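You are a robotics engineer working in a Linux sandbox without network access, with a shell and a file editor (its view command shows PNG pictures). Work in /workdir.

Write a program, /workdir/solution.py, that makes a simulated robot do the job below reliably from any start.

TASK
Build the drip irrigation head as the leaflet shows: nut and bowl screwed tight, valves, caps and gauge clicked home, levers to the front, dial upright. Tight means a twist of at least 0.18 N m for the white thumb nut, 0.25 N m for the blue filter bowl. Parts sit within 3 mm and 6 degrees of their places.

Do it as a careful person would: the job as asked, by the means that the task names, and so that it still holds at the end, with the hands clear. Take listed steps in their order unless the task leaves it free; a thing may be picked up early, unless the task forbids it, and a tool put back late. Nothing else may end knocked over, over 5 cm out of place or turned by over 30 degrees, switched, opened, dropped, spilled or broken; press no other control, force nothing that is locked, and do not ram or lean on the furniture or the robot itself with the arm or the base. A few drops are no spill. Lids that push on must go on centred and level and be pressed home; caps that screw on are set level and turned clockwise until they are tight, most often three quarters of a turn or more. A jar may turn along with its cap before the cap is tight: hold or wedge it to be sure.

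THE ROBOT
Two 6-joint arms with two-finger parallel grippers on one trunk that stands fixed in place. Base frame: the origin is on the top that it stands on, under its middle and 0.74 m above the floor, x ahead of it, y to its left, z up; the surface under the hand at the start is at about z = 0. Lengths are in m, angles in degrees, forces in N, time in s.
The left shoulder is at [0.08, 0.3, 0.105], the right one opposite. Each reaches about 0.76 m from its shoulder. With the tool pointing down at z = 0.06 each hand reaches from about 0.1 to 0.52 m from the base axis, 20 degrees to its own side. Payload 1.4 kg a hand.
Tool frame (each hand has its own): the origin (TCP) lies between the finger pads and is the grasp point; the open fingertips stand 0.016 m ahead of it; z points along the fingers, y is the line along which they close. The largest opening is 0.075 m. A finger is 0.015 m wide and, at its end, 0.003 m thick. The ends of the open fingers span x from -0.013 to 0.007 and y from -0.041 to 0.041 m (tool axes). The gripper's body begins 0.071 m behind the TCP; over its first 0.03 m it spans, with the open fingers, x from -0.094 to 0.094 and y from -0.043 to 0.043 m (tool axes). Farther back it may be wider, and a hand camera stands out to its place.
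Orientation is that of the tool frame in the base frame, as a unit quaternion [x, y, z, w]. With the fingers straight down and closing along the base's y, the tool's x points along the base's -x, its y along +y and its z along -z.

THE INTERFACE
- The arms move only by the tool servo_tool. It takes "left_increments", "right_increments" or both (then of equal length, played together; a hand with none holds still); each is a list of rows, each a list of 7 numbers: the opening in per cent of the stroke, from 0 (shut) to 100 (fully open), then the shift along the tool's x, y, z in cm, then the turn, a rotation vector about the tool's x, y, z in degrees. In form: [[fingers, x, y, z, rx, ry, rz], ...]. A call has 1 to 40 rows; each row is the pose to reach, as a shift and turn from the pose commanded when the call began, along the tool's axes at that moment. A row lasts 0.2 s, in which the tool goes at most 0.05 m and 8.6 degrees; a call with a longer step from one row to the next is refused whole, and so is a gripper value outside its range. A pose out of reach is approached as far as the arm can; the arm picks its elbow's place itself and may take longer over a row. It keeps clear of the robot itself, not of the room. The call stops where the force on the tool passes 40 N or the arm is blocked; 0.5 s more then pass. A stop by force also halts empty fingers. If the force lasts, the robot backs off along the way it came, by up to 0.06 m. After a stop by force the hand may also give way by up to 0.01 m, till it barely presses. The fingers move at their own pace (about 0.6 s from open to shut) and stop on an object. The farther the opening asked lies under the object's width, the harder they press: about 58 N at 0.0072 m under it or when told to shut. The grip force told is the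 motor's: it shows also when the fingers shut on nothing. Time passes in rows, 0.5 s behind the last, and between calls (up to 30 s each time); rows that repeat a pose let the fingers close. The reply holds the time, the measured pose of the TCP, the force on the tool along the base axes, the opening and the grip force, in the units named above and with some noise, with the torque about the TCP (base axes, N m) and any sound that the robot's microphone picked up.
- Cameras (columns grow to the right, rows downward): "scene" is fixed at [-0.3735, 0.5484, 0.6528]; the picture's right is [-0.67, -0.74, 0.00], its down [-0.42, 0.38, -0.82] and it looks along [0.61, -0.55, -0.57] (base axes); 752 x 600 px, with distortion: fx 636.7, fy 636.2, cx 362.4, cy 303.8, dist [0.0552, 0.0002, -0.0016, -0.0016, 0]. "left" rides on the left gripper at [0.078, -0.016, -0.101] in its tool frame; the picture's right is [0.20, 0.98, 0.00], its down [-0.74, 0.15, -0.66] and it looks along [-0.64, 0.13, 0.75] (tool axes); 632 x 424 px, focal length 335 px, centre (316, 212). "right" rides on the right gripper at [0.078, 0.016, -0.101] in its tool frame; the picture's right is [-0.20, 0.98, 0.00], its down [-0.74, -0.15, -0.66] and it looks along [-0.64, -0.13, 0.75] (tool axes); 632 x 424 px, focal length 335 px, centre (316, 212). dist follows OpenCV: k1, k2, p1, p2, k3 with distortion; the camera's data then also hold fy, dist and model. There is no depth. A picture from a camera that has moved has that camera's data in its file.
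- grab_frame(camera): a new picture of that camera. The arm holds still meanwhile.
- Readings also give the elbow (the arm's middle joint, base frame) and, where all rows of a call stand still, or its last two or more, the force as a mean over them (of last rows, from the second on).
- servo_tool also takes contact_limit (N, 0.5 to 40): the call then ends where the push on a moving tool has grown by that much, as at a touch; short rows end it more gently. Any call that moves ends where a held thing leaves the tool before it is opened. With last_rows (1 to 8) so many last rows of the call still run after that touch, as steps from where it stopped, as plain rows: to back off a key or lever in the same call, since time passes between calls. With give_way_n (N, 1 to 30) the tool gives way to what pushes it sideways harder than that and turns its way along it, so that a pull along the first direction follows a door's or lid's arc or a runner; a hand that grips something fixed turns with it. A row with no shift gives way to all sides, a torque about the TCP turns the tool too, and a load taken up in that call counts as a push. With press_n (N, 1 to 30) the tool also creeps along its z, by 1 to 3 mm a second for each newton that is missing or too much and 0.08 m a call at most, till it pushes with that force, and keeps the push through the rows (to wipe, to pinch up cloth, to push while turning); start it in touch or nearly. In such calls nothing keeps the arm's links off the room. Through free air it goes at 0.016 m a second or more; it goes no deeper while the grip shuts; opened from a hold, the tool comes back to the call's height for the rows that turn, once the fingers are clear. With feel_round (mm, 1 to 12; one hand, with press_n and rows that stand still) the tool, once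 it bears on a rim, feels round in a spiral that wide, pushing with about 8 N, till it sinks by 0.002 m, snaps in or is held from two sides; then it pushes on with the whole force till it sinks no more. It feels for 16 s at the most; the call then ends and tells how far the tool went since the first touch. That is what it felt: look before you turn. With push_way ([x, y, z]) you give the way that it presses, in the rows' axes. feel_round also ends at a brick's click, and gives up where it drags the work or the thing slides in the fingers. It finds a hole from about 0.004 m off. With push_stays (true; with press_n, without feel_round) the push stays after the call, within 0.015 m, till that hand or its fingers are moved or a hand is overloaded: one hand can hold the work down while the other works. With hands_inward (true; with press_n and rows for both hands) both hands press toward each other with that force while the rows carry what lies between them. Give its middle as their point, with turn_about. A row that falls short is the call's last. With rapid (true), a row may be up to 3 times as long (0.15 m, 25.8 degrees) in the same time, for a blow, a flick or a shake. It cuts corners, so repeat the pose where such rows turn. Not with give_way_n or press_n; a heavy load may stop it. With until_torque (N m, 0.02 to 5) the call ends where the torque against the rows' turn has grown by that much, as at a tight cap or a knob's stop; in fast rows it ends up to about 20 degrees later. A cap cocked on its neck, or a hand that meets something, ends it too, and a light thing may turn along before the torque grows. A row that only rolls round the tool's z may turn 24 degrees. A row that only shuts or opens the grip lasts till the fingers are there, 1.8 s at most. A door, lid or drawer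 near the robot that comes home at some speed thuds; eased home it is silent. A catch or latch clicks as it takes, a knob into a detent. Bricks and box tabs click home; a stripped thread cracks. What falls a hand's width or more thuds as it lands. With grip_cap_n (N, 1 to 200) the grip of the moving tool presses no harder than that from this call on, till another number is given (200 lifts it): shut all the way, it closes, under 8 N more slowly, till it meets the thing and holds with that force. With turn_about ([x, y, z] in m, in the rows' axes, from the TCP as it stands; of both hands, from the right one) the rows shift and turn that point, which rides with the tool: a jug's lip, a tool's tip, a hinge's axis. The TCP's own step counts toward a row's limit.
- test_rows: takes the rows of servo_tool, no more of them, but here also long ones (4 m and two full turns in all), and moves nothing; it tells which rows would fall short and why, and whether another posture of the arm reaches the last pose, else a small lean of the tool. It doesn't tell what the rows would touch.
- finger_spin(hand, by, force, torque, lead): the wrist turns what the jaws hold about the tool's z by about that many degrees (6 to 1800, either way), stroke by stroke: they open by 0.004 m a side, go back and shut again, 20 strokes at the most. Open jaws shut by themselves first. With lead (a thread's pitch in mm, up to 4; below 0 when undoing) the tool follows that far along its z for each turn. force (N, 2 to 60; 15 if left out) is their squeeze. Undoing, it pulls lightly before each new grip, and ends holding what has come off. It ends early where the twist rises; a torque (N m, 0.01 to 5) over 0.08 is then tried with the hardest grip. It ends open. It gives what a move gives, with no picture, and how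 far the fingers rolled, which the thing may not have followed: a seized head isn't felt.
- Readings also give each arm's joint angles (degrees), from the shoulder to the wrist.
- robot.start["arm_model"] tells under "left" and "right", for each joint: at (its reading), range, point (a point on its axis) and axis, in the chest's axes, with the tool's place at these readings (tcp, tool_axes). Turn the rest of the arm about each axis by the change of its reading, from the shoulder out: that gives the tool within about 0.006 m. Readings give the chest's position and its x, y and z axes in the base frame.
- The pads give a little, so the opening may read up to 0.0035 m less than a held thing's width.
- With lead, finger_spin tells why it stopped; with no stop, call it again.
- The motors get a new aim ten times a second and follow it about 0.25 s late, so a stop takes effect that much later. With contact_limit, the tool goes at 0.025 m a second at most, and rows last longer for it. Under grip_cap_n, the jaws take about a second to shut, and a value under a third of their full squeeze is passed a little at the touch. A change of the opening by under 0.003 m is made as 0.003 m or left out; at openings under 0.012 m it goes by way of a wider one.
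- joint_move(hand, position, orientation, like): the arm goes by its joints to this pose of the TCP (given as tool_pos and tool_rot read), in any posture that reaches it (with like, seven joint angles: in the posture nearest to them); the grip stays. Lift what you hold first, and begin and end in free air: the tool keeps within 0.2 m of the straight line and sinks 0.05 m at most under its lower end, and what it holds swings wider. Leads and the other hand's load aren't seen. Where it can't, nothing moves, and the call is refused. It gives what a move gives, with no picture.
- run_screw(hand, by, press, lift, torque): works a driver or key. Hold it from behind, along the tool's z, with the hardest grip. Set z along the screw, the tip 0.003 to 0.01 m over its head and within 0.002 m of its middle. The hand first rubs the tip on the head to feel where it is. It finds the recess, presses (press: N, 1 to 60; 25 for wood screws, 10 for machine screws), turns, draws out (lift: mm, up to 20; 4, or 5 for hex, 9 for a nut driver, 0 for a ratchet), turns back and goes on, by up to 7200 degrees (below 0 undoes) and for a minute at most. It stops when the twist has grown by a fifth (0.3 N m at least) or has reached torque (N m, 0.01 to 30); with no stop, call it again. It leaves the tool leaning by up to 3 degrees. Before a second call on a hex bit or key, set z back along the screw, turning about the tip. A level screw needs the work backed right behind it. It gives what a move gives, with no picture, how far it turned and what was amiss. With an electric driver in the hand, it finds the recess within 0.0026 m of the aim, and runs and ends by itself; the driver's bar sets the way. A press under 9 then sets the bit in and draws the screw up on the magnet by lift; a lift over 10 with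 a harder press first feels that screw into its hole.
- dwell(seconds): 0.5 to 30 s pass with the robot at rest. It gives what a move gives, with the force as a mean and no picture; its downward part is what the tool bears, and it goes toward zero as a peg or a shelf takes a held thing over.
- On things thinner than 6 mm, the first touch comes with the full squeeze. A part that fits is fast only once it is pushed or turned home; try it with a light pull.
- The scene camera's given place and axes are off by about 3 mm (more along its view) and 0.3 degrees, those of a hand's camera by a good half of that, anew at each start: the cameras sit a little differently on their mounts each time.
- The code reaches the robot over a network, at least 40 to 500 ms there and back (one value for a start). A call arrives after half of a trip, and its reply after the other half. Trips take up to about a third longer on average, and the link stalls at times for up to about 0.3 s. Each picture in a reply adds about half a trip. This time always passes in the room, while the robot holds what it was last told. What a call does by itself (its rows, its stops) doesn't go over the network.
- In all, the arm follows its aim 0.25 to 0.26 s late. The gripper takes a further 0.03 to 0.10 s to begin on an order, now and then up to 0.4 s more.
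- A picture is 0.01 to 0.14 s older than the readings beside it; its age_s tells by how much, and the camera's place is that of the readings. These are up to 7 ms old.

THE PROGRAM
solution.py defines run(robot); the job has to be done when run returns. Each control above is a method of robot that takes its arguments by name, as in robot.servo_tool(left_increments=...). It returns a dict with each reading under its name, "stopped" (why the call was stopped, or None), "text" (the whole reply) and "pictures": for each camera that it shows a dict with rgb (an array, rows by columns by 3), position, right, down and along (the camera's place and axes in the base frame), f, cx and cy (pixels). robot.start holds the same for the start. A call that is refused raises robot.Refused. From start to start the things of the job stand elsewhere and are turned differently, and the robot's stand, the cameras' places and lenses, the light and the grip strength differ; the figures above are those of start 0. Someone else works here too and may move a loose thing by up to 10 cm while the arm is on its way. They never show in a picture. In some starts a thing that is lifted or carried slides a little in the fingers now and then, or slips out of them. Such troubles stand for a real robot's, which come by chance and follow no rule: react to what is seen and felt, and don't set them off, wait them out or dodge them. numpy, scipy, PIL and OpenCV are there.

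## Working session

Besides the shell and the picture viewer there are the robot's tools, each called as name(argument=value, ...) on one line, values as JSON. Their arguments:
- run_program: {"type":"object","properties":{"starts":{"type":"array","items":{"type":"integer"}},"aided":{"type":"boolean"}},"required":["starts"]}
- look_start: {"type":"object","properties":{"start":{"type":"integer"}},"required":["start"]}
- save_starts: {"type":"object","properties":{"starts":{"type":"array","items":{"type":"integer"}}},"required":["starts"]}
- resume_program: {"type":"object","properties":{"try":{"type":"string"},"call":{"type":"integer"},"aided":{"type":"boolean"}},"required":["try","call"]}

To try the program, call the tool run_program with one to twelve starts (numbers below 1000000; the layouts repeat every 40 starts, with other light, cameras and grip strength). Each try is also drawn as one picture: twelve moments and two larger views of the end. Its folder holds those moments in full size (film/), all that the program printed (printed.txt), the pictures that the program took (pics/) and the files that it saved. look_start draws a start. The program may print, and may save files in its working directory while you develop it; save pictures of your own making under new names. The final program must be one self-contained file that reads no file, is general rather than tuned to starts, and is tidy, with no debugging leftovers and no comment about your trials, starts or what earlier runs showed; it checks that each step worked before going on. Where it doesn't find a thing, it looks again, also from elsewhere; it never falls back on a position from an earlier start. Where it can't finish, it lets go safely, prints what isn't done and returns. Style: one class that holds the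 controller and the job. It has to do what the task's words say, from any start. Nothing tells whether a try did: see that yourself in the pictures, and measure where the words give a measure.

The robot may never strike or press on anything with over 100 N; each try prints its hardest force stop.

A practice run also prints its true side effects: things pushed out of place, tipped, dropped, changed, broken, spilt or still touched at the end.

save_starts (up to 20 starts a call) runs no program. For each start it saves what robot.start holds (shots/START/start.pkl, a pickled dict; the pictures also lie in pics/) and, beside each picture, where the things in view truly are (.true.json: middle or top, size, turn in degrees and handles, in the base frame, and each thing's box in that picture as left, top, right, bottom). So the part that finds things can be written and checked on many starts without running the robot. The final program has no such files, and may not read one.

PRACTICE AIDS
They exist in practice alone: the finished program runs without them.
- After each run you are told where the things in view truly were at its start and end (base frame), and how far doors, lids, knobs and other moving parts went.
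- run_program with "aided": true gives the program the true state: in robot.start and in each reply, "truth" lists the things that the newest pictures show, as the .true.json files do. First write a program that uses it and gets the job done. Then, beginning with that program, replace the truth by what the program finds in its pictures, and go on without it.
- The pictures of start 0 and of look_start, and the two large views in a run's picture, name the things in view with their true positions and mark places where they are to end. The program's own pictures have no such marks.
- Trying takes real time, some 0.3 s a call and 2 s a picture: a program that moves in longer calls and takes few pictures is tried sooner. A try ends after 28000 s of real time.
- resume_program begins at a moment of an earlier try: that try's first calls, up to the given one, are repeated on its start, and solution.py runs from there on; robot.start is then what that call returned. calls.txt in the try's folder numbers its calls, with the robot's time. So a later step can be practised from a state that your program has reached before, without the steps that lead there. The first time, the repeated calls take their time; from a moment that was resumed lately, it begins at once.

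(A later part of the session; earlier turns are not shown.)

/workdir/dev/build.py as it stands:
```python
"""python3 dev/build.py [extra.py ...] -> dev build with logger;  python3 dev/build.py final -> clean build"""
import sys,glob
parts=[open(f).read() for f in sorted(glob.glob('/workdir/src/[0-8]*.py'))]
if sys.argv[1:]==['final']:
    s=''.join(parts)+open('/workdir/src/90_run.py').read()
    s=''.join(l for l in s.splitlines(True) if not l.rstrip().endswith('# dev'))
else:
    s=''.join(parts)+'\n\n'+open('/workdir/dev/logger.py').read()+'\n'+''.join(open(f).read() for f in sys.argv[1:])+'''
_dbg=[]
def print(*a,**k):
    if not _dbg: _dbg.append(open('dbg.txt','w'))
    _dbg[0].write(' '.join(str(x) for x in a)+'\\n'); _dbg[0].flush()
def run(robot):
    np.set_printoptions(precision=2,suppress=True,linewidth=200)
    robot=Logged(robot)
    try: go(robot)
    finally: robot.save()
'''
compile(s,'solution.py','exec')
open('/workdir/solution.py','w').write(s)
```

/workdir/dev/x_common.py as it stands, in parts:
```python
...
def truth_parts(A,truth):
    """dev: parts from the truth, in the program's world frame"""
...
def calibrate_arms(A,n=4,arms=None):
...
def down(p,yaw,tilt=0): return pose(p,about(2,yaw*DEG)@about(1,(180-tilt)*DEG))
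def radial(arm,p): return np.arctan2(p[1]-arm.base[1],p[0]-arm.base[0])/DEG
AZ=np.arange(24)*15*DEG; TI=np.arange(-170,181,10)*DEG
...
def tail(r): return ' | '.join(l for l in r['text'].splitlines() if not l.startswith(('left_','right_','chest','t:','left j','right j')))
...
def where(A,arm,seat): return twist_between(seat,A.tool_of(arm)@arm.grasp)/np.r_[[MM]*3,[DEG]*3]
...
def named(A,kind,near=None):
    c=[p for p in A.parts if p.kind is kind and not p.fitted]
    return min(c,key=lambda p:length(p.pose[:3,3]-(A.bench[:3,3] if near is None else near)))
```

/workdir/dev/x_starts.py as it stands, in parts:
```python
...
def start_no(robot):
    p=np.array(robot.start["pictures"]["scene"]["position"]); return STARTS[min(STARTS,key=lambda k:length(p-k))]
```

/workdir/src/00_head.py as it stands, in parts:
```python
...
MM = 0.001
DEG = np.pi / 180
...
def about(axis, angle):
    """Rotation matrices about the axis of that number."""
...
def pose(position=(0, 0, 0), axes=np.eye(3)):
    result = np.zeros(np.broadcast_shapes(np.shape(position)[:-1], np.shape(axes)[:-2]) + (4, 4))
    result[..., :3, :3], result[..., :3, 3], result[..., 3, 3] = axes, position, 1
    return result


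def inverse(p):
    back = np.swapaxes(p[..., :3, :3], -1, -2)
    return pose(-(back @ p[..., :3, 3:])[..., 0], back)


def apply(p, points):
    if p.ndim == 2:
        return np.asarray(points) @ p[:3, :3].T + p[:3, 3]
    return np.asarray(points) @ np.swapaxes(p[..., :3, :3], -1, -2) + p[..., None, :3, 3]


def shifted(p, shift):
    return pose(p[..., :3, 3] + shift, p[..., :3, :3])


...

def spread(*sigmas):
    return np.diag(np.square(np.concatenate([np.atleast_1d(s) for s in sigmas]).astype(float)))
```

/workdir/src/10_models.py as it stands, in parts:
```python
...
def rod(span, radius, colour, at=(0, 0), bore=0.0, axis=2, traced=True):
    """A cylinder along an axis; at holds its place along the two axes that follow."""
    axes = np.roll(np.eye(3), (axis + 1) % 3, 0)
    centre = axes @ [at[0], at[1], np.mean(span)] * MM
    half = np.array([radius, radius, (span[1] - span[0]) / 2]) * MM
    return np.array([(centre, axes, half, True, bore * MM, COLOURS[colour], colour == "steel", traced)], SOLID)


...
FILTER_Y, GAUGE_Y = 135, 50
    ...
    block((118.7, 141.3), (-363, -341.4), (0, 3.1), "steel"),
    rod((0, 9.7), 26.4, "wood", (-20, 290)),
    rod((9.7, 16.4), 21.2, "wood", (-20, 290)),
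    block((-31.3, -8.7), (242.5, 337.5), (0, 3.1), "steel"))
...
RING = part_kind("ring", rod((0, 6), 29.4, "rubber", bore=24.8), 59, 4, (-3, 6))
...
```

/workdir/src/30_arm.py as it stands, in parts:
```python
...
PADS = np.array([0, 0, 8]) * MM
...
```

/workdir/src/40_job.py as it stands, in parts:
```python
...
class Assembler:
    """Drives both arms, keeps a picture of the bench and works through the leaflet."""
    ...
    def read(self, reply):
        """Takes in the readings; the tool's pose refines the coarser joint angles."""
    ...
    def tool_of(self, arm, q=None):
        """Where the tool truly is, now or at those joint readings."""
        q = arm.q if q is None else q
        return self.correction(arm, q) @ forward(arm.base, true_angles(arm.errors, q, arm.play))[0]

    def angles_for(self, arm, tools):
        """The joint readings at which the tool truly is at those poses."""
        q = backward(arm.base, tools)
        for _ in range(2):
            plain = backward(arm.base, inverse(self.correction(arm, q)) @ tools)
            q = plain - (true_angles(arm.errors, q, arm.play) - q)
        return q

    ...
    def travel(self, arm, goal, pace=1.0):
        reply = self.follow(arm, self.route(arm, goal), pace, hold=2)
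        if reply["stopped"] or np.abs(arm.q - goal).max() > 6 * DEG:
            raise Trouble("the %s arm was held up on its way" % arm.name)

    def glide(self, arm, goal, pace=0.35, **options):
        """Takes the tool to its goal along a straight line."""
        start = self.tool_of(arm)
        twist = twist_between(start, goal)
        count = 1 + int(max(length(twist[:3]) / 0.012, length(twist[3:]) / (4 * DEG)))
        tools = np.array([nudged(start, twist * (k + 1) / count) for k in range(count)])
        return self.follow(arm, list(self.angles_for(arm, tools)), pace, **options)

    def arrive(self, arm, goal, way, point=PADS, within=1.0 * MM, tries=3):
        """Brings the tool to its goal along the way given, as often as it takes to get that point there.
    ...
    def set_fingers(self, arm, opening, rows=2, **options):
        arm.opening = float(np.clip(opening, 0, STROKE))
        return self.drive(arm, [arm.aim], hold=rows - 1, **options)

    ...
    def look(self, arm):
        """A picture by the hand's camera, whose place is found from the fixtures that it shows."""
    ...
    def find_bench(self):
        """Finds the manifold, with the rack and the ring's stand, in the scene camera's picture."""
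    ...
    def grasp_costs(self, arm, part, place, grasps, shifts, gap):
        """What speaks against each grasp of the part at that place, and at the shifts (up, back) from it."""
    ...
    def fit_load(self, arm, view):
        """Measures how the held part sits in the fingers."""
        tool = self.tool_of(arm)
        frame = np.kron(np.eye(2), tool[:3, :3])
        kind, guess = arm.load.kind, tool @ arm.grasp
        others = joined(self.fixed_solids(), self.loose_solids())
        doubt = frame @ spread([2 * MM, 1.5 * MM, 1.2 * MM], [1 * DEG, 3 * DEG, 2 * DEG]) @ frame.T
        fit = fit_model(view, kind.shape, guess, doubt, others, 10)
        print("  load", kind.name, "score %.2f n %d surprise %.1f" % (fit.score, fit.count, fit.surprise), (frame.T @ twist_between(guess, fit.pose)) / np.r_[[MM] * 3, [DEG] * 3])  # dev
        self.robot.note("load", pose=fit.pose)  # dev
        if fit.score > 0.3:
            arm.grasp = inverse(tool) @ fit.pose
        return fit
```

```bash
cd /workdir && cat runs/016_start*/dbg.txt | grep -v look | cut -c1-250
```

```text
left errors [-0.01  0.12  0.43  1.11 -0.7   0.86] [ 4.07  3.56 -2.58] [ 0.2  -0.62 -0.01] [-1.97  0.03  0.44]
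PLAN ring cost 0.3 left az 45.0 tilt 0.0
shut tip [ 0.55 -0.01  3.22] gap 0.058 58.0 [ 0.1 -0.4  3.3] [([0.25, 0.32, 0.015], 0)] 
dwell tip [0.62 0.16 3.25] gap 0.058 58.0 [ 0.3 -0.7  3.4] [([0.25, 0.32, 0.015], 0)] 
dwell tip [0.62 0.16 3.25] gap 0.058 57.9 [-0.4 -1.6  4.7] [([0.25, 0.32, 0.015], 0)] 
dwell tip [0.44 0.12 3.35] gap 0.058 57.5 [ 1.3 -0.3  4.7] [([0.25, 0.32, 0.015], 0)] 
dwell tip [0.44 0.12 3.35] gap 0.058 58.3 [-0.2 -0.4  3.6] [([0.25, 0.32, 0.015], 0)] 
2 tip [-2.1  -1.08  5.25] gap 0.0573 57.8 [-1.1 -1.4 -2.7] [([0.249, 0.319, 0.016], 0)] 
4 tip [-1.19 -0.91  6.87] gap 0.0573 58.1 [-0.6  0.7 -2.8] [([0.25, 0.32, 0.016], 1)] 
6 tip [-1.64 -1.07  8.62] gap 0.0556 52.7 [ 0.3 -0.5 -2.9] [([0.249, 0.32, 0.016], 0)] 
9 tip [-2.44 -1.28 11.46] gap 0.0571 58.6 [-0.4 -1.  -2.9] [([0.249, 0.319, 0.016], 0)] 
12 tip [-2.49 -1.63 13.53] gap 0.0435 57.7 [-0.2 -1.2 -5.3] [([0.25, 0.32, 0.019], 0)] 
16 tip [-2.79 -1.43 14.16] gap 0.0433 55.9 [-0.9 -3.  -7.8] [([0.25, 0.32, 0.019], 0)] 
25 tip [ 0.05  0.99 28.91] gap 0.0 44.7 [-1.1 -1.  -2.2] [([0.255, 0.325, 0.017], 13)] stopped in row 4 (left hand): the held thing left the tool; the commanded pose is now the measured one
dwell tip [-0.    0.96 28.78] gap 0.0 44.5 [-0.1 -0.2  1. ] [([0.257, 0.326, 0.014], 19)] 
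dwell tip [-0.    0.96 28.78] gap 0.0 44.3 [0.3 0.5 0. ] [([0.257, 0.326, 0.014], 19)] 
dwell tip [-0.    0.96 28.78] gap 0.0 44.3 [-1.2 -0.3 -0.2] [([0.257, 0.326, 0.014], 19)] 
left errors [0.23 0.97 0.46 3.04 1.58 1.48] [14.7   1.61 -0.  ] [ 0.65 -0.77  0.16] [-1.36 -0.92  0.1 ]
PLAN ring cost 0.3 left az 315.0 tilt 0.0
shut tip [0.48 0.34 3.11] gap 0.0585 14.9 [-1.9 -0.7  4.3] [([0.251, 0.221, 0.015], 0)] 
dwell tip [0.37 0.53 2.77] gap 0.0585 15.4 [-2.1 -0.4  2.7] [([0.251, 0.221, 0.015], 0)] 
dwell tip [0.37 0.53 2.77] gap 0.0585 14.4 [-1.  -0.4  4.8] [([0.251, 0.221, 0.015], 0)] 
dwell tip [0.37 0.53 2.77] gap 0.0585 15.1 [-1.  -1.   3.4] [([0.251, 0.221, 0.015], 0)] 
dwell tip [0.45 0.53 2.78] gap 0.0585 14.6 [-1.4 -1.   4.1] [([0.251, 0.221, 0.015], 0)] 
2 tip [1.14 1.26 4.57] gap 0.0585 14.8 [-1.4  0.3 -2.8] [([0.251, 0.221, 0.016], 0)] 
4 tip [-1.48  1.22  5.45] gap 0.0573 9.3 [-0.8  0.4  0.1] [([0.248, 0.222, 0.015], 1)] stopped in row 3 (left hand): the held thing left the tool; the commanded pose is now the measured one
dwell tip [-1.78  1.94  5.2 ] gap 0.0581 13.8 [ 0.2 -0.3 -0.7] [([0.248, 0.222, 0.015], 1)] 
dwell tip [-1.66  1.87  5.31] gap 0.0581 14.1 [ 0.   0.4 -0.4] [([0.248, 0.222, 0.015], 1)] 
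dwell tip [-1.66  1.87  5.31] gap 0.0581 13.9 [ 0.  -0.3  0.7] [([0.248, 0.222, 0.015], 1)] 
left errors [-0.32  0.12 -0.02 -0.09 -0.66  0.65] [ 1.18 -6.4  -2.22] [ 0.47 -0.37 -0.22] [ 0.3  -0.78  0.64]
PLAN ring cost 0.3 left az 315.0 tilt 0.0
shut tip [-0.56 -0.02  1.78] gap 0.0584 9.3 [-1.  -1.2  1.5] [([0.25, 0.22, 0.015], 0)] 
dwell tip [-0.77  0.16  1.58] gap 0.0584 8.5 [-0.3 -1.   2.9] [([0.25, 0.22, 0.015], 0)] 
dwell tip [-0.77  0.16  1.58] gap 0.0584 8.7 [-0.6 -1.6  2.9] [([0.25, 0.22, 0.015], 0)] 
dwell tip [-0.77  0.19  1.58] gap 0.0584 8.9 [ 0.4 -0.4  4. ] [([0.25, 0.22, 0.015], 0)] 
dwell tip [-0.77  0.19  1.58] gap 0.0584 8.2 [-0.3 -0.9  3.4] [([0.25, 0.22, 0.015], 0)] 
2 tip [ 2.06 -1.06  4.89] gap 0.0578 1.2 [-0.8 -0.6 -2.2] [([0.253, 0.219, 0.016], 1)] 
4 tip [2.19 0.48 6.92] gap 0.0581 8.9 [-0.9 -1.  -1.9] [([0.253, 0.22, 0.016], 1)] 
6 tip [-0.59  0.57  7.12] gap 0.0584 7.9 [ 3.7 -1.7 -0.3] [([0.251, 0.221, 0.016], 1)] 
9 tip [ 1.22 -2.6  12.55] gap 0.0568 25.1 [ 1.7 -0.3 -1.4] [([0.252, 0.218, 0.017], 1)] 
12 tip [-0.7   1.09 13.71] gap 0.0574 5.9 [ 2.6 -1.7  0.3] [([0.25, 0.22, 0.016], 2)] 
16 tip [ 0.66 -1.02 19.09] gap 0.0422 0.1 [-0.2 -0.5 -1.6] [([0.252, 0.22, 0.015], 0)] stopped in row 3 (left hand): the held thing left the tool; the commanded pose is now the measured one
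dwell tip [ 1.3  -1.2  19.44] gap 0.0007 0.0 [ 0.3 -0.3 -0.1] [([0.252, 0.22, 0.015], 1)] 
dwell tip [ 1.3  -1.2  19.44] gap 0.0007 0.1 [-0.2  0.   0.2] [([0.252, 0.22, 0.015], 1)] 
dwell tip [ 1.3  -1.2  19.44] gap 0.0007 0.0 [ 0.8 -0.1 -0.1] [([0.252, 0.22, 0.015], 1)] 
left errors [ 0.23 -0.04 -0.51 -4.13  2.21 -1.96] [-17.27   2.96  -3.15] [ 0.78 -0.74  0.16] [ 0.35 -1.2   0.13]
PLAN ring cost 0.3 left az 315.0 tilt 0.0
shut tip [ 0.18 -0.26 13.24] gap 0.058 52.2 [ 0.2 -0.5  4.8] [([0.25, 0.27, 0.015], 0)] 
dwell tip [-0.   -0.14 13.39] gap 0.058 52.1 [-1.1 -1.7  4.7] [([0.25, 0.27, 0.015], 0)] 
dwell tip [ 0.07 -0.15 13.41] gap 0.058 52.2 [-1.  -0.6  4.3] [([0.25, 0.27, 0.015], 0)] 
dwell tip [ 0.09 -0.11 13.4 ] gap 0.058 52.2 [-1.4 -0.7  4.3] [([0.25, 0.27, 0.015], 0)] 
dwell tip [ 0.09 -0.11 13.4 ] gap 0.058 52.0 [-0.7 -1.2  5.1] [([0.25, 0.27, 0.015], 0)] 
2 tip [-1.12 -0.33 15.58] gap 0.0569 52.8 [-0.4  1.4 -3.2] [([0.249, 0.27, 0.016], 0)] 
4 tip [ 1.37 -0.17 19.59] gap 0.0346 0.1 [ 0.1 -1.5 -1.1] [([0.251, 0.271, 0.019], 0)] stopped in row 3 (left hand): the held thing left the tool; the commanded pose is now the measured one
dwell tip [ 1.21 -0.48 19.26] gap 0.0263 52.0 [-0.1  0.6 -0.1] [([0.251, 0.271, 0.019], 0)] 
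dwell tip [ 1.21 -0.48 19.26] gap 0.0263 52.0 [-1.   0.  -0.4] [([0.251, 0.271, 0.019], 0)] 
dwell tip [ 1.21 -0.48 19.26] gap 0.0263 51.9 [0.  0.2 0. ] [([0.251, 0.271, 0.019], 0)] 
```

```bash
cd /workdir && python3 - <<'E'
import cv2,glob,numpy as np
f=[sorted(glob.glob(f'runs/016_start{s}/pics/0*_left.png'))[k] for s,k in ((5,-2),(5,-1),(2,-1))]
print(f)
cv2.imwrite('v/a.png',np.hstack([cv2.resize(cv2.imread(x)[60:340,170:460],None,fx=2,fy=2,interpolation=cv2.INTER_CUBIC) for x in f]))
E
```

```text
['runs/016_start5/pics/024_left.png', 'runs/016_start5/pics/033_left.png', 'runs/016_start2/pics/034_left.png']
```

View /workdir/v/a.png

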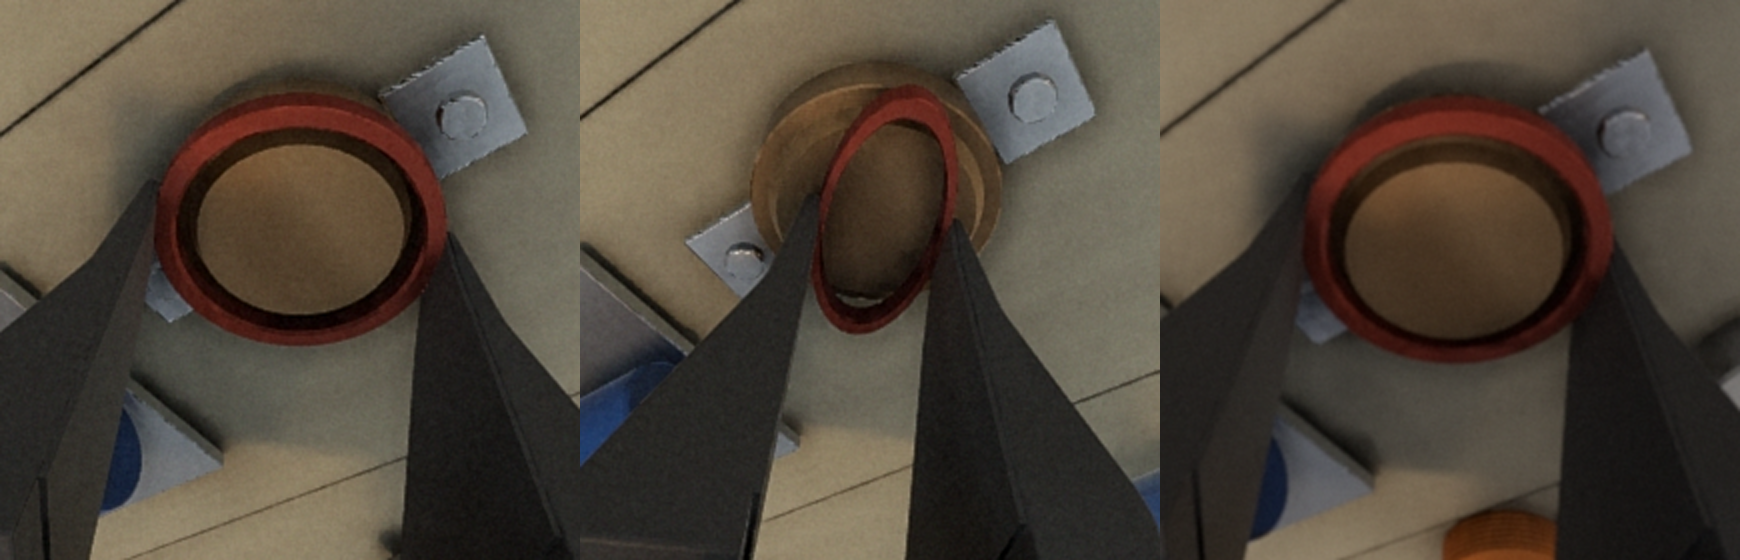

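```bash
cd /workdir
python3 - <<'E'
s=open('src/10_models.py').read()
s=s.replace('''    rod((0, 9.7), 26.4, "wood", (-20, 290)),
    rod((9.7, 16.4), 21.2, "wood", (-20, 290)),''','''    rod((0, 11.8), 27.2, "wood", (-20, 290)),
    rod((11.8, 16), 21.6, "wood", (-20, 290)),''')
open('src/10_models.py','w').write(s)
s=open('src/00_head.py').read()
s=s.replace('''def spread(*sigmas):
    return np.diag(np.square(np.concatenate([np.atleast_1d(s) for s in sigmas]).astype(float)))
''','''def spread(*sigmas):
    return np.diag(np.square(np.concatenate([np.atleast_1d(s) for s in sigmas]).astype(float)))


def spread_at(covariance, frame, point):
    """A twist's covariance, given about a frame's origin in its axes, as it is about the point in base axes."""
    change = np.kron(np.eye(2), frame[:3, :3])
    change[:3, 3:] = np.cross(frame[:3, :3], point - frame[:3, 3], axis=0)
    return change @ covariance @ change.T
''')
open('src/00_head.py','w').write(s)
s=open('src/40_job.py').read()
s=s.replace('''        doubt = frame @ spread([2 * MM, 1.5 * MM, 1.2 * MM], [1 * DEG, 3 * DEG, 2 * DEG]) @ frame.T
''','''        doubt = spread_at(spread([2 * MM, 1.5 * MM, 1.5 * MM], [(5 if kind is RING else 1) * DEG, 4 * DEG, 2 * DEG]), tool @ pose(PADS), guess[:3, 3])
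''')
open('src/40_job.py','w').write(s)
E
cat > dev/e9.py <<'E'
def ring(r): return [(t['centre'],t['tilt']) for t in r.get('truth',[]) if 'ring' in t['name']]
TIP=np.array([0,0,0.0133])
def go(robot):
    A=Assembler(robot); A.find_bench(); truth_parts(A,robot.start['truth'])
    arms=A.arms[:1]; calibrate_arms(A,arms=arms); arm=arms[0]
    part=named(A,RING); home=part.pose; at=lambda z: A.bench@pose([0,FILTER_Y*MM,z]); seat=at(0.049)
    tilt,out={0:(0,-0.001),2:(12,-0.001),3:(-12,-0.001),5:(0,0.0025)}[start_no(robot)]
    ref=[home]
    show=lambda w,r: print(w,'tip',(apply(A.tool_of(arm),TIP)-ref[0][:3,3]*[1,1,0])/MM,'gap',arm.gap,r['left_grip_force'],arm.force,ring(r),tail(r))
    if start_no(robot) in (0,5):
        ref[0]=seat; T=down(apply(seat,[0,0,0.012+0.0133]),radial(arm,seat[:3,3])+(0 if start_no(robot) else 40)); arm.opening=0.07
        A.travel(arm,A.angles_for(arm,shifted(T,0.08*Z))); A.look(arm); A.arrive(arm,T,-Z,tries=1); show('neck',A.set_fingers(arm,0,rows=4,grip_cap_n=20)); A.look(arm); A.set_fingers(arm,0.07,rows=3); A.glide(arm,shifted(T,0.08*Z)); ref[0]=home
    best=None
    G=np.array([pose([0,0,0.004+0.006*abs(np.sin(tilt*DEG))],about(2,a)@about(1,np.pi-tilt*DEG))@pose(-TIP+[0,s*(0.0271+out),0]) for s in (-1,1) for a in AZ])
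    c1=A.grasp_costs(arm,part,shifted(home,0.003*Z),G,((0,0),(0,0.05)),0.02).reshape(2,24)
    c2=A.grasp_costs(arm,part,at(0.15),G,((0,0),),0.005).reshape(2,24)
    s=np.argmin(c1.min(1)+c2.min(1)); G1=G[24*s+c1[s].argmin()]; G2=G[24*s+c2[s].argmin()]; print('side',s,c1[s].argmin(),c2[s].argmin(),c1.min(1),c2.min(1))
    T=home@G1; arm.opening=0.022
    A.travel(arm,A.angles_for(arm,shifted(T,0.05*Z))); A.look(arm); A.arrive(arm,shifted(T,0.012*Z),-Z,tries=2); A.look(arm)
    show('down',A.glide(arm,shifted(T,-0.003*Z),hold=2,touching=True))
    r=A.set_fingers(arm,0,rows=4,grip_cap_n=200); show('shut',r)
    arm.load=part; arm.grasp=inverse(G1)
    show('up',A.glide(arm,shifted(T,0.03*Z),hold=2)); A.fit_load(arm,A.look(arm))
    if arm.gap<0.002: return
    seat=seat@G2@inverse(G1); ref[0]=seat
    goal=lambda z: shifted(seat,(z-0.049)*Z)@inverse(arm.grasp)
    A.travel(arm,A.angles_for(arm,goal(0.152))); A.fit_load(arm,A.look(arm)); print(where(A,arm,seat))
    show('above',A.glide(arm,goal(0.085),hold=2)); A.fit_load(arm,A.look(arm)); print(where(A,arm,seat))
    A.arrive(arm,goal(0.076),-Z,arm.grasp[:3,3],0.6*MM,3); A.fit_load(arm,A.look(arm)); print(where(A,arm,seat))
    for z in (0.068,0.064): show(z,A.glide(arm,goal(z),hold=2,touching=True)); print(where(A,arm,seat))
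    A.fit_load(arm,A.look(arm)); print(where(A,arm,seat))
    show('open',A.set_fingers(arm,0.013,rows=3)); arm.load=None; A.look(arm)
    show('away',A.glide(arm,shifted(A.tool_of(arm),0.06*Z),hold=2)); A.look(arm)
E
python3 dev/build.py dev/x_starts.py dev/x_common.py dev/e9.py
```

```text
(no output)
```

run_program(starts=[0,2,3,5], aided=true)

```text
start 0: the program ran to its end; ended at 69 s after 39 calls; force stops 0; side effects: none; picture: runs/017_start0/film.png
truly, at the start (base frame, m): red sealing ring middle [0.25, 0.32, 0.015], turned -90.0 degrees; orange filter pack middle [0.14, 0.098, 0.007], turned -112.0 degrees; orange filter pack middle [0.636, 0.175, 0.007], turned -106.0 degrees; orange filter pack middle [0.492, 0.23, 0.007], turned -60.0 degrees; white thumb nut middle [0.207, 0.432, 0.008], turned -69.0 degrees; blue filter bowl middle [0.459, 0.331, 0.029], turned -3.0 degrees; small white cap middle [0.422, 0.072, 0.009], turned 136.0 degrees; pressure gauge middle [0.4, -0.015, 0.03], turned -90.0 degrees; red valve middle [0.392, -0.225, 0.042], turned -90.0 degrees; black outlet head middle [0.16, -0.259, 0.016], turned -105.0 degrees; blue valve middle [0.392, -0.095, 0.042], turned -90.0 degrees; black outlet head middle [0.162, -0.18, 0.016], turned -120.0 degrees; yellow valve middle [0.392, -0.29, 0.042], turned -90.0 degrees; black outlet head middle [0.212, -0.243, 0.016], turned -97.0 degrees; green valve middle [0.392, -0.16, 0.042], turned -90.0 degrees; black outlet head middle [0.272, -0.29, 0.016], turned -127.0 degrees
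truly, at the end (base frame, m): red sealing ring middle [0.269, 0.168, 0.067], turned -138.0 degrees; orange filter pack middle [0.14, 0.098, 0.007], turned -112.0 degrees; orange filter pack middle [0.636, 0.175, 0.007], turned -106.0 degrees; orange filter pack middle [0.492, 0.23, 0.007], turned -60.0 degrees; white thumb nut middle [0.207, 0.432, 0.008], turned -69.0 degrees; blue filter bowl middle [0.459, 0.331, 0.029], turned -3.0 degrees; small white cap middle [0.422, 0.072, 0.009], turned 136.0 degrees; pressure gauge middle [0.4, -0.015, 0.03], turned -90.0 degrees; red valve middle [0.392, -0.225, 0.042], turned -90.0 degrees; black outlet head middle [0.16, -0.259, 0.016], turned -105.0 degrees; blue valve middle [0.392, -0.095, 0.042], turned -90.0 degrees; black outlet head middle [0.162, -0.18, 0.016], turned -120.0 degrees; yellow valve middle [0.392, -0.29, 0.042], turned -90.0 degrees; black outlet head middle [0.212, -0.243, 0.016], turned -97.0 degrees; green valve middle [0.392, -0.16, 0.042], turned -90.0 degrees; black outlet head middle [0.272, -0.29, 0.016], turned -127.0 degrees

start 2: the program ran to its end; ended at 37 s after 20 calls; force stops 0; side effects: none; picture: runs/017_start2/film.png
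truly, at the start (base frame, m): red sealing ring middle [0.25, 0.22, 0.015], turned -90.0 degrees; orange filter pack middle [0.574, 0.279, 0.007], turned 112.0 degrees; orange filter pack middle [0.371, 0.162, 0.007], turned 107.0 degrees; orange filter pack middle [0.409, 0.278, 0.007], turned 165.0 degrees; orange filter pack middle [0.045, 0.158, 0.007], turned 131.0 degrees; white thumb nut middle [0.33, 0.261, 0.008], turned -165.0 degrees; blue filter bowl middle [0.48, 0.16, 0.029], turned 74.0 degrees; pressure gauge middle [0.368, -0.078, 0.017], turned 46.0 degrees; red valve middle [0.392, -0.325, 0.042], turned -90.0 degrees; black outlet head middle [0.193, -0.357, 0.016], turned -97.0 degrees; blue valve middle [0.392, -0.195, 0.042], turned -90.0 degrees; black outlet head middle [0.15, -0.436, 0.013], turned 52.0 degrees; yellow valve middle [0.392, -0.39, 0.042], turned -90.0 degrees; black outlet head middle [0.163, -0.239, 0.013], turned 25.0 degrees; green valve middle [0.392, -0.26, 0.042], turned -90.0 degrees; black outlet head middle [0.329, -0.452, 0.016], turned -82.0 degrees
truly, at the end (base frame, m): red sealing ring middle [0.242, 0.219, 0.014], turned -71.0 degrees; orange filter pack middle [0.574, 0.279, 0.007], turned 112.0 degrees; orange filter pack middle [0.371, 0.162, 0.007], turned 107.0 degrees; orange filter pack middle [0.409, 0.278, 0.007], turned 165.0 degrees; orange filter pack middle [0.045, 0.158, 0.007], turned 131.0 degrees; white thumb nut middle [0.33, 0.261, 0.008], turned -165.0 degrees; blue filter bowl middle [0.48, 0.16, 0.029], turned 74.0 degrees; small white cap middle [0.4, 0.023, 0.009], turned -98.0 degrees; pressure gauge middle [0.368, -0.078, 0.017], turned 46.0 degrees; red valve middle [0.392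, -0.325, 0.042], turned -90.0 degrees; black outlet head middle [0.193, -0.357, 0.016], turned -97.0 degrees; blue valve middle [0.392, -0.195, 0.042], turned -90.0 degrees; black outlet head middle [0.15, -0.436, 0.013], turned 52.0 degrees; yellow valve middle [0.392, -0.39, 0.042], turned -90.0 degrees; black outlet head middle [0.163, -0.239, 0.013], turned 25.0 degrees; green valve middle [0.392, -0.26, 0.042], turned -90.0 degrees

start 3: the program ran to its end; ended at 58 s after 34 calls; force stops 0; side effects: none; picture: runs/017_start3/film.png
truly, at the start (base frame, m): red sealing ring middle [0.25, 0.22, 0.015], turned -90.0 degrees; orange filter pack middle [0.47, -0.167, 0.007], turned 12.0 degrees; orange filter pack middle [0.382, 0.425, 0.007], turned 11.0 degrees; orange filter pack middle [0.407, 0.116, 0.007], turned -127.0 degrees; orange filter pack middle [0.322, 0.313, 0.007], turned 82.0 degrees; white thumb nut middle [0.273, 0.414, 0.008], turned 36.0 degrees; blue filter bowl middle [0.444, 0.249, 0.029], turned 91.0 degrees; small white cap middle [0.453, 0.005, 0.009], turned -41.0 degrees; pressure gauge middle [0.4, -0.115, 0.03], turned -90.0 degrees; red valve middle [0.392, -0.325, 0.042], turned -90.0 degrees; black outlet head middle [0.24, -0.359, 0.016], turned -81.0 degrees; blue valve middle [0.392, -0.195, 0.042], turned -90.0 degrees; black outlet head middle [0.166, -0.398, 0.016], turned -112.0 degrees; yellow valve middle [0.392, -0.39, 0.042], turned -90.0 degrees; black outlet head middle [0.291, -0.327, 0.016], turned -87.0 degrees; green valve middle [0.392, -0.26, 0.042], turned -90.0 degrees
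truly, at the end (base frame, m): red sealing ring middle [0.271, 0.07, 0.068], turned 152.0 degrees; orange filter pack middle [0.47, -0.167, 0.007], turned 12.0 degrees; blue filter bowl middle [0.444, 0.249, 0.029], turned 91.0 degrees; red valve middle [0.392, -0.325, 0.042], turned -90.0 degrees; black outlet head middle [0.24, -0.359, 0.016], turned -81.0 degrees; black outlet head middle [0.166, -0.398, 0.016], turned -112.0 degrees; yellow valve middle [0.392, -0.39, 0.042], turned -90.0 degrees; black outlet head middle [0.302, -0.389, 0.016], turned -109.0 degrees; drip manifold middle [0.27, -0.07, 0.07], turned -90.0 degrees

start 5: the program crashed; ended at 56 s after 28 calls; force stops 0; side effects: drip seal is still touched; picture: runs/017_start5/film.png
truly, at the start (base frame, m): red sealing ring middle [0.25, 0.27, 0.015], turned -90.0 degrees; orange filter pack middle [0.611, 0.083, 0.007], turned -34.0 degrees; orange filter pack middle [0.117, 0.055, 0.007], turned 167.0 degrees; orange filter pack middle [0.392, 0.099, 0.007], turned 151.0 degrees; orange filter pack middle [0.472, 0.388, 0.007], turned 21.0 degrees; white thumb nut middle [0.248, 0.448, 0.008], turned 145.0 degrees; blue filter bowl middle [0.407, 0.269, 0.029], turned 95.0 degrees; small white cap middle [0.357, 0.03, 0.009], turned -64.0 degrees; pressure gauge middle [0.4, -0.065, 0.03], turned -90.0 degrees; red valve middle [0.392, -0.275, 0.042], turned -90.0 degrees; blue valve middle [0.392, -0.145, 0.042], turned -90.0 degrees; black outlet head middle [0.245, -0.288, 0.013], turned -23.0 degrees; yellow valve middle [0.392, -0.34, 0.042], turned -90.0 degrees; black outlet head middle [0.299, -0.306, 0.016], turned -90.0 degrees; green valve middle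 [0.392, -0.21, 0.042], turned -90.0 degrees; black outlet head middle [0.342, -0.399, 0.013], turned -107.0 degrees
truly, at the end (base frame, m): red sealing ring middle [0.302, 0.087, 0.154], turned -87.0 degrees; orange filter pack middle [0.611, 0.083, 0.007], turned -34.0 degrees; orange filter pack middle [0.117, 0.055, 0.007], turned 167.0 degrees; orange filter pack middle [0.392, 0.099, 0.007], turned 151.0 degrees; orange filter pack middle [0.472, 0.388, 0.007], turned 21.0 degrees; white thumb nut middle [0.248, 0.448, 0.008], turned 145.0 degrees; blue filter bowl middle [0.407, 0.269, 0.029], turned 95.0 degrees; small white cap middle [0.357, 0.03, 0.009], turned -64.0 degrees; pressure gauge middle [0.4, -0.065, 0.03], turned -90.0 degrees; red valve middle [0.392, -0.275, 0.042], turned -90.0 degrees; blue valve middle [0.392, -0.145, 0.042], turned -90.0 degrees; black outlet head middle [0.245, -0.288, 0.013], turned -23.0 degrees; yellow valve middle [0.392, -0.34, 0.042], turned -90.0 degrees; black outlet head middle [0.299, -0.306, 0.016], turned -90.0 degrees; green valve middle [0.392, -0.21, 0.042], turned -90.0 degrees; black outlet head middle [0.342, -0.399, 0.013], turned -107.0 degrees
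Traceback (most recent call last):
  File "solution.py", line 1271, in run
    try: go(robot)
         ~~^^^^^^^
  File "solution.py", line 1256, in go
    A.travel(arm,A.angles_for(arm,goal(0.152))); A.fit_load(arm,A.look(arm)); print(where(A,arm,seat))
    ~~~~~~~~^^^^^^^^^^^^^^^^^^^^^^^^^^^^^^^^^^^
  File "solution.py", line 965, in travel
    raise Trouble("the %s arm was held up on its way" % arm.name)
<run_path>.Trouble: the left arm was held up on its way
```

```bash
cd /workdir && cat runs/017_start*/dbg.txt | grep -v look | cut -c1-250
```

```text
left errors [-0.    0.26  0.44  0.97 -0.59  0.88] [ 4.08  4.23 -2.3 ] [ 0.24 -0.57 -0.  ] [-2.1   0.21  0.26]
neck tip [ 0.93  0.2  61.01] gap 0.0483 18.1 [ 0.  -1.8  2.8] [([0.25, 0.32, 0.015], 0)] 
side 1 3 0 [1.09 1.09] [0.99 0.99]
down tip [-21.75  17.29  15.43] gap 0.0225 0.0 [-0.3 -1.   5.6] [([0.25, 0.32, 0.015], 0)] 
shut tip [-19.17  15.67  15.25] gap 0.004 58.2 [-1.1 -0.4  6. ] [([0.251, 0.317, 0.015], 0)] 
up tip [-18.92  16.7   45.79] gap 0.004 57.7 [-0.3  1.4 -2. ] [([0.252, 0.32, 0.046], 1)] 
  load ring score 0.71 n 245 surprise 0.9 [-0.59 -0.46 -0.41 -0.68 -2.67 -0.09]
  load ring score 0.70 n 245 surprise 0.6 [ 0.36  0.32 -0.6  -0.41  0.44  0.09]
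[  1.53   1.9  101.54   0.37   0.4   -0.44]
above tip [ 0.8  26.37 85.47] gap 0.004 58.0 [ 3.2 -0.4  2.2] [([0.271, 0.165, 0.087], 1)] 
  load ring score 0.70 n 195 surprise 0.3 [0.07 0.07 0.07 0.57 0.39 0.01]
[ 0.49  0.15 33.37 -0.24  0.88 -0.32]
  load ring score 0.70 n 195 surprise 0.1 [-0.09 -0.01  0.12  0.16 -0.15 -0.02]
[-0.17 -0.72 26.75  0.03 -0.29  0.02]
0.068 tip [-1.44 26.69 73.07] gap 0.004 58.2 [-1.  -0.7  1.9] [([0.269, 0.166, 0.074], 1)] 
[-1.17  0.49 21.08 -0.08 -0.03  0.08]
0.064 tip [-1.12 27.22 71.93] gap 0.004 57.3 [-0.3  0.7  5.5] [([0.269, 0.166, 0.074], 1)] 
[-1.03  1.03 19.92 -0.04 -0.12 -0.31]
  load ring score 0.76 n 194 surprise 0.2 [ 0.14  0.07 -0.15 -0.17 -0.09  0.04]
[-0.94  0.93 20.73  0.15 -0.23 -0.39]
open tip [-1.39 30.12 73.91] gap 0.0128 0.1 [0.1 0.6 1.2] [([0.269, 0.17, 0.068], 33)] 
away tip [  1.05  31.55 132.58] gap 0.013 0.1 [-0.8  1.1 -2.2] [([0.269, 0.168, 0.067], 30)] 
left errors [0.28 1.09 0.26 3.07 1.53 1.4 ] [13.46  2.03  0.04] [ 0.74 -0.64  0.2 ] [-1.23 -1.05  0.45]
side 0 23 18 [0.93 0.93] [0.31 0.31]
down tip [ -9.22 -24.15  18.24] gap 0.0218 0.3 [-0.6  1.6  9.1] [([0.25, 0.22, 0.015], 0)] 
shut tip [ -8.42 -22.98  18.3 ] gap 0.0037 51.2 [-0.8  1.8  7.2] [([0.25, 0.223, 0.015], 1)] 
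up tip [ -7.49 -24.76  47.29] gap 0.0 38.9 [-0.4 -0.8 -2.2] [([0.242, 0.219, 0.014], 16)] stopped in row 6 (left hand): the held thing left the tool; the commanded pose is now the measured one
  load ring score 0.03 n 210 surprise 0.3 [ 0.37  0.02 -0.54 -1.19  0.18 -0.08]
left errors [-0.36  0.11 -0.   -0.09 -0.7   0.55] [ 1.47 -6.07 -1.92] [ 0.48 -0.37 -0.25] [ 0.36 -0.9   0.62]
side 0 21 13 [0.97 0.97] [0.48 0.62]
down tip [-19.53 -17.54  18.92] gap 0.0218 0.0 [ 1.2 -2.4  8.5] [([0.25, 0.22, 0.015], 0)] 
shut tip [-18.47 -16.62  18.71] gap 0.004 58.0 [ 1.4 -1.   8.9] [([0.253, 0.222, 0.015], 2)] 
up tip [-17.3  -19.43  45.95] gap 0.004 57.7 [ 0.5  0.9 -2.2] [([0.255, 0.218, 0.042], 3)] 
  load ring score 0.61 n 194 surprise 2.2 [-3.22  1.89  1.76  1.85 -0.96  1.14]
  load ring score 0.70 n 193 surprise 0.6 [-0.49  0.3   0.48 -0.58 -0.07  0.04]
[ -0.63   1.48 100.4   -0.2    0.19   0.02]
above tip [-5.28 29.1  93.58] gap 0.0036 57.8 [ 0.  -0.1  0.7] [([0.27, 0.068, 0.091], 2)] 
  load ring score 0.78 n 146 surprise 1.3 [-0.46  0.52  1.11 -1.61  0.66 -0.13]
[-0.04  1.68 35.67 -1.29 -1.07  0.2 ]
  load ring score 0.77 n 145 surprise 1.5 [-0.62  0.66  1.78 -0.73  0.58 -0.06]
[-0.5   0.34 25.31 -0.3  -0.57 -0.44]
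0.068 tip [-4.46 30.09 80.3 ] gap 0.0036 57.8 [-1.  1.  2.] [([0.271, 0.069, 0.077], 4)] 
[ 0.1   0.93 19.59  0.1  -0.16 -0.12]
0.064 tip [-4.39 29.84 79.71] gap 0.0036 58.2 [-1.6  0.3  5.1] [([0.271, 0.069, 0.076], 3)] 
[ 0.18  0.68 19.    0.07 -0.14 -0.1 ]
  load ring score 0.81 n 131 surprise 0.2 [-0.31  0.06 -0.32 -0.41 -0.79  0.04]
[ 0.19  1.94 19.31 -0.35  0.45 -0.14]
open tip [-4.84 32.66 77.87] gap 0.0135 0.1 [-1.3  0.6  3.9] [([0.271, 0.07, 0.068], 32)] 
away tip [ -5.34  33.12 137.22] gap 0.0135 0.1 [-2.3  1.9 -1.9] [([0.271, 0.07, 0.068], 32)] 
left errors [ 0.2   0.44 -0.5  -4.29  2.19 -1.95] [-17.95   3.68  -2.93] [ 0.58 -0.94  0.14] [ 0.3  -1.25 -0.12]
neck tip [ 0.51 -0.58 61.08] gap 0.0486 20.6 [-2.8 -0.3  2.9] [([0.25, 0.27, 0.015], 0)] 
side 0 0 0 [1.05 1.04] [inf inf]
down tip [ -2.12 -29.21  16.59] gap 0.022 0.0 [0.  0.1 8.6] [([0.25, 0.27, 0.015], 0)] 
shut tip [ -2.11 -25.94  16.7 ] gap 0.004 52.1 [0.1 1.2 6.8] [([0.249, 0.273, 0.015], 0)] 
up tip [ -0.04 -27.7   44.52] gap 0.004 51.6 [ 0.   0.6 -2. ] [([0.252, 0.27, 0.043], 1)] 
  load ring score 0.69 n 192 surprise 2.3 [-1.98 -1.52  3.16  0.61 -1.66  0.64]
```

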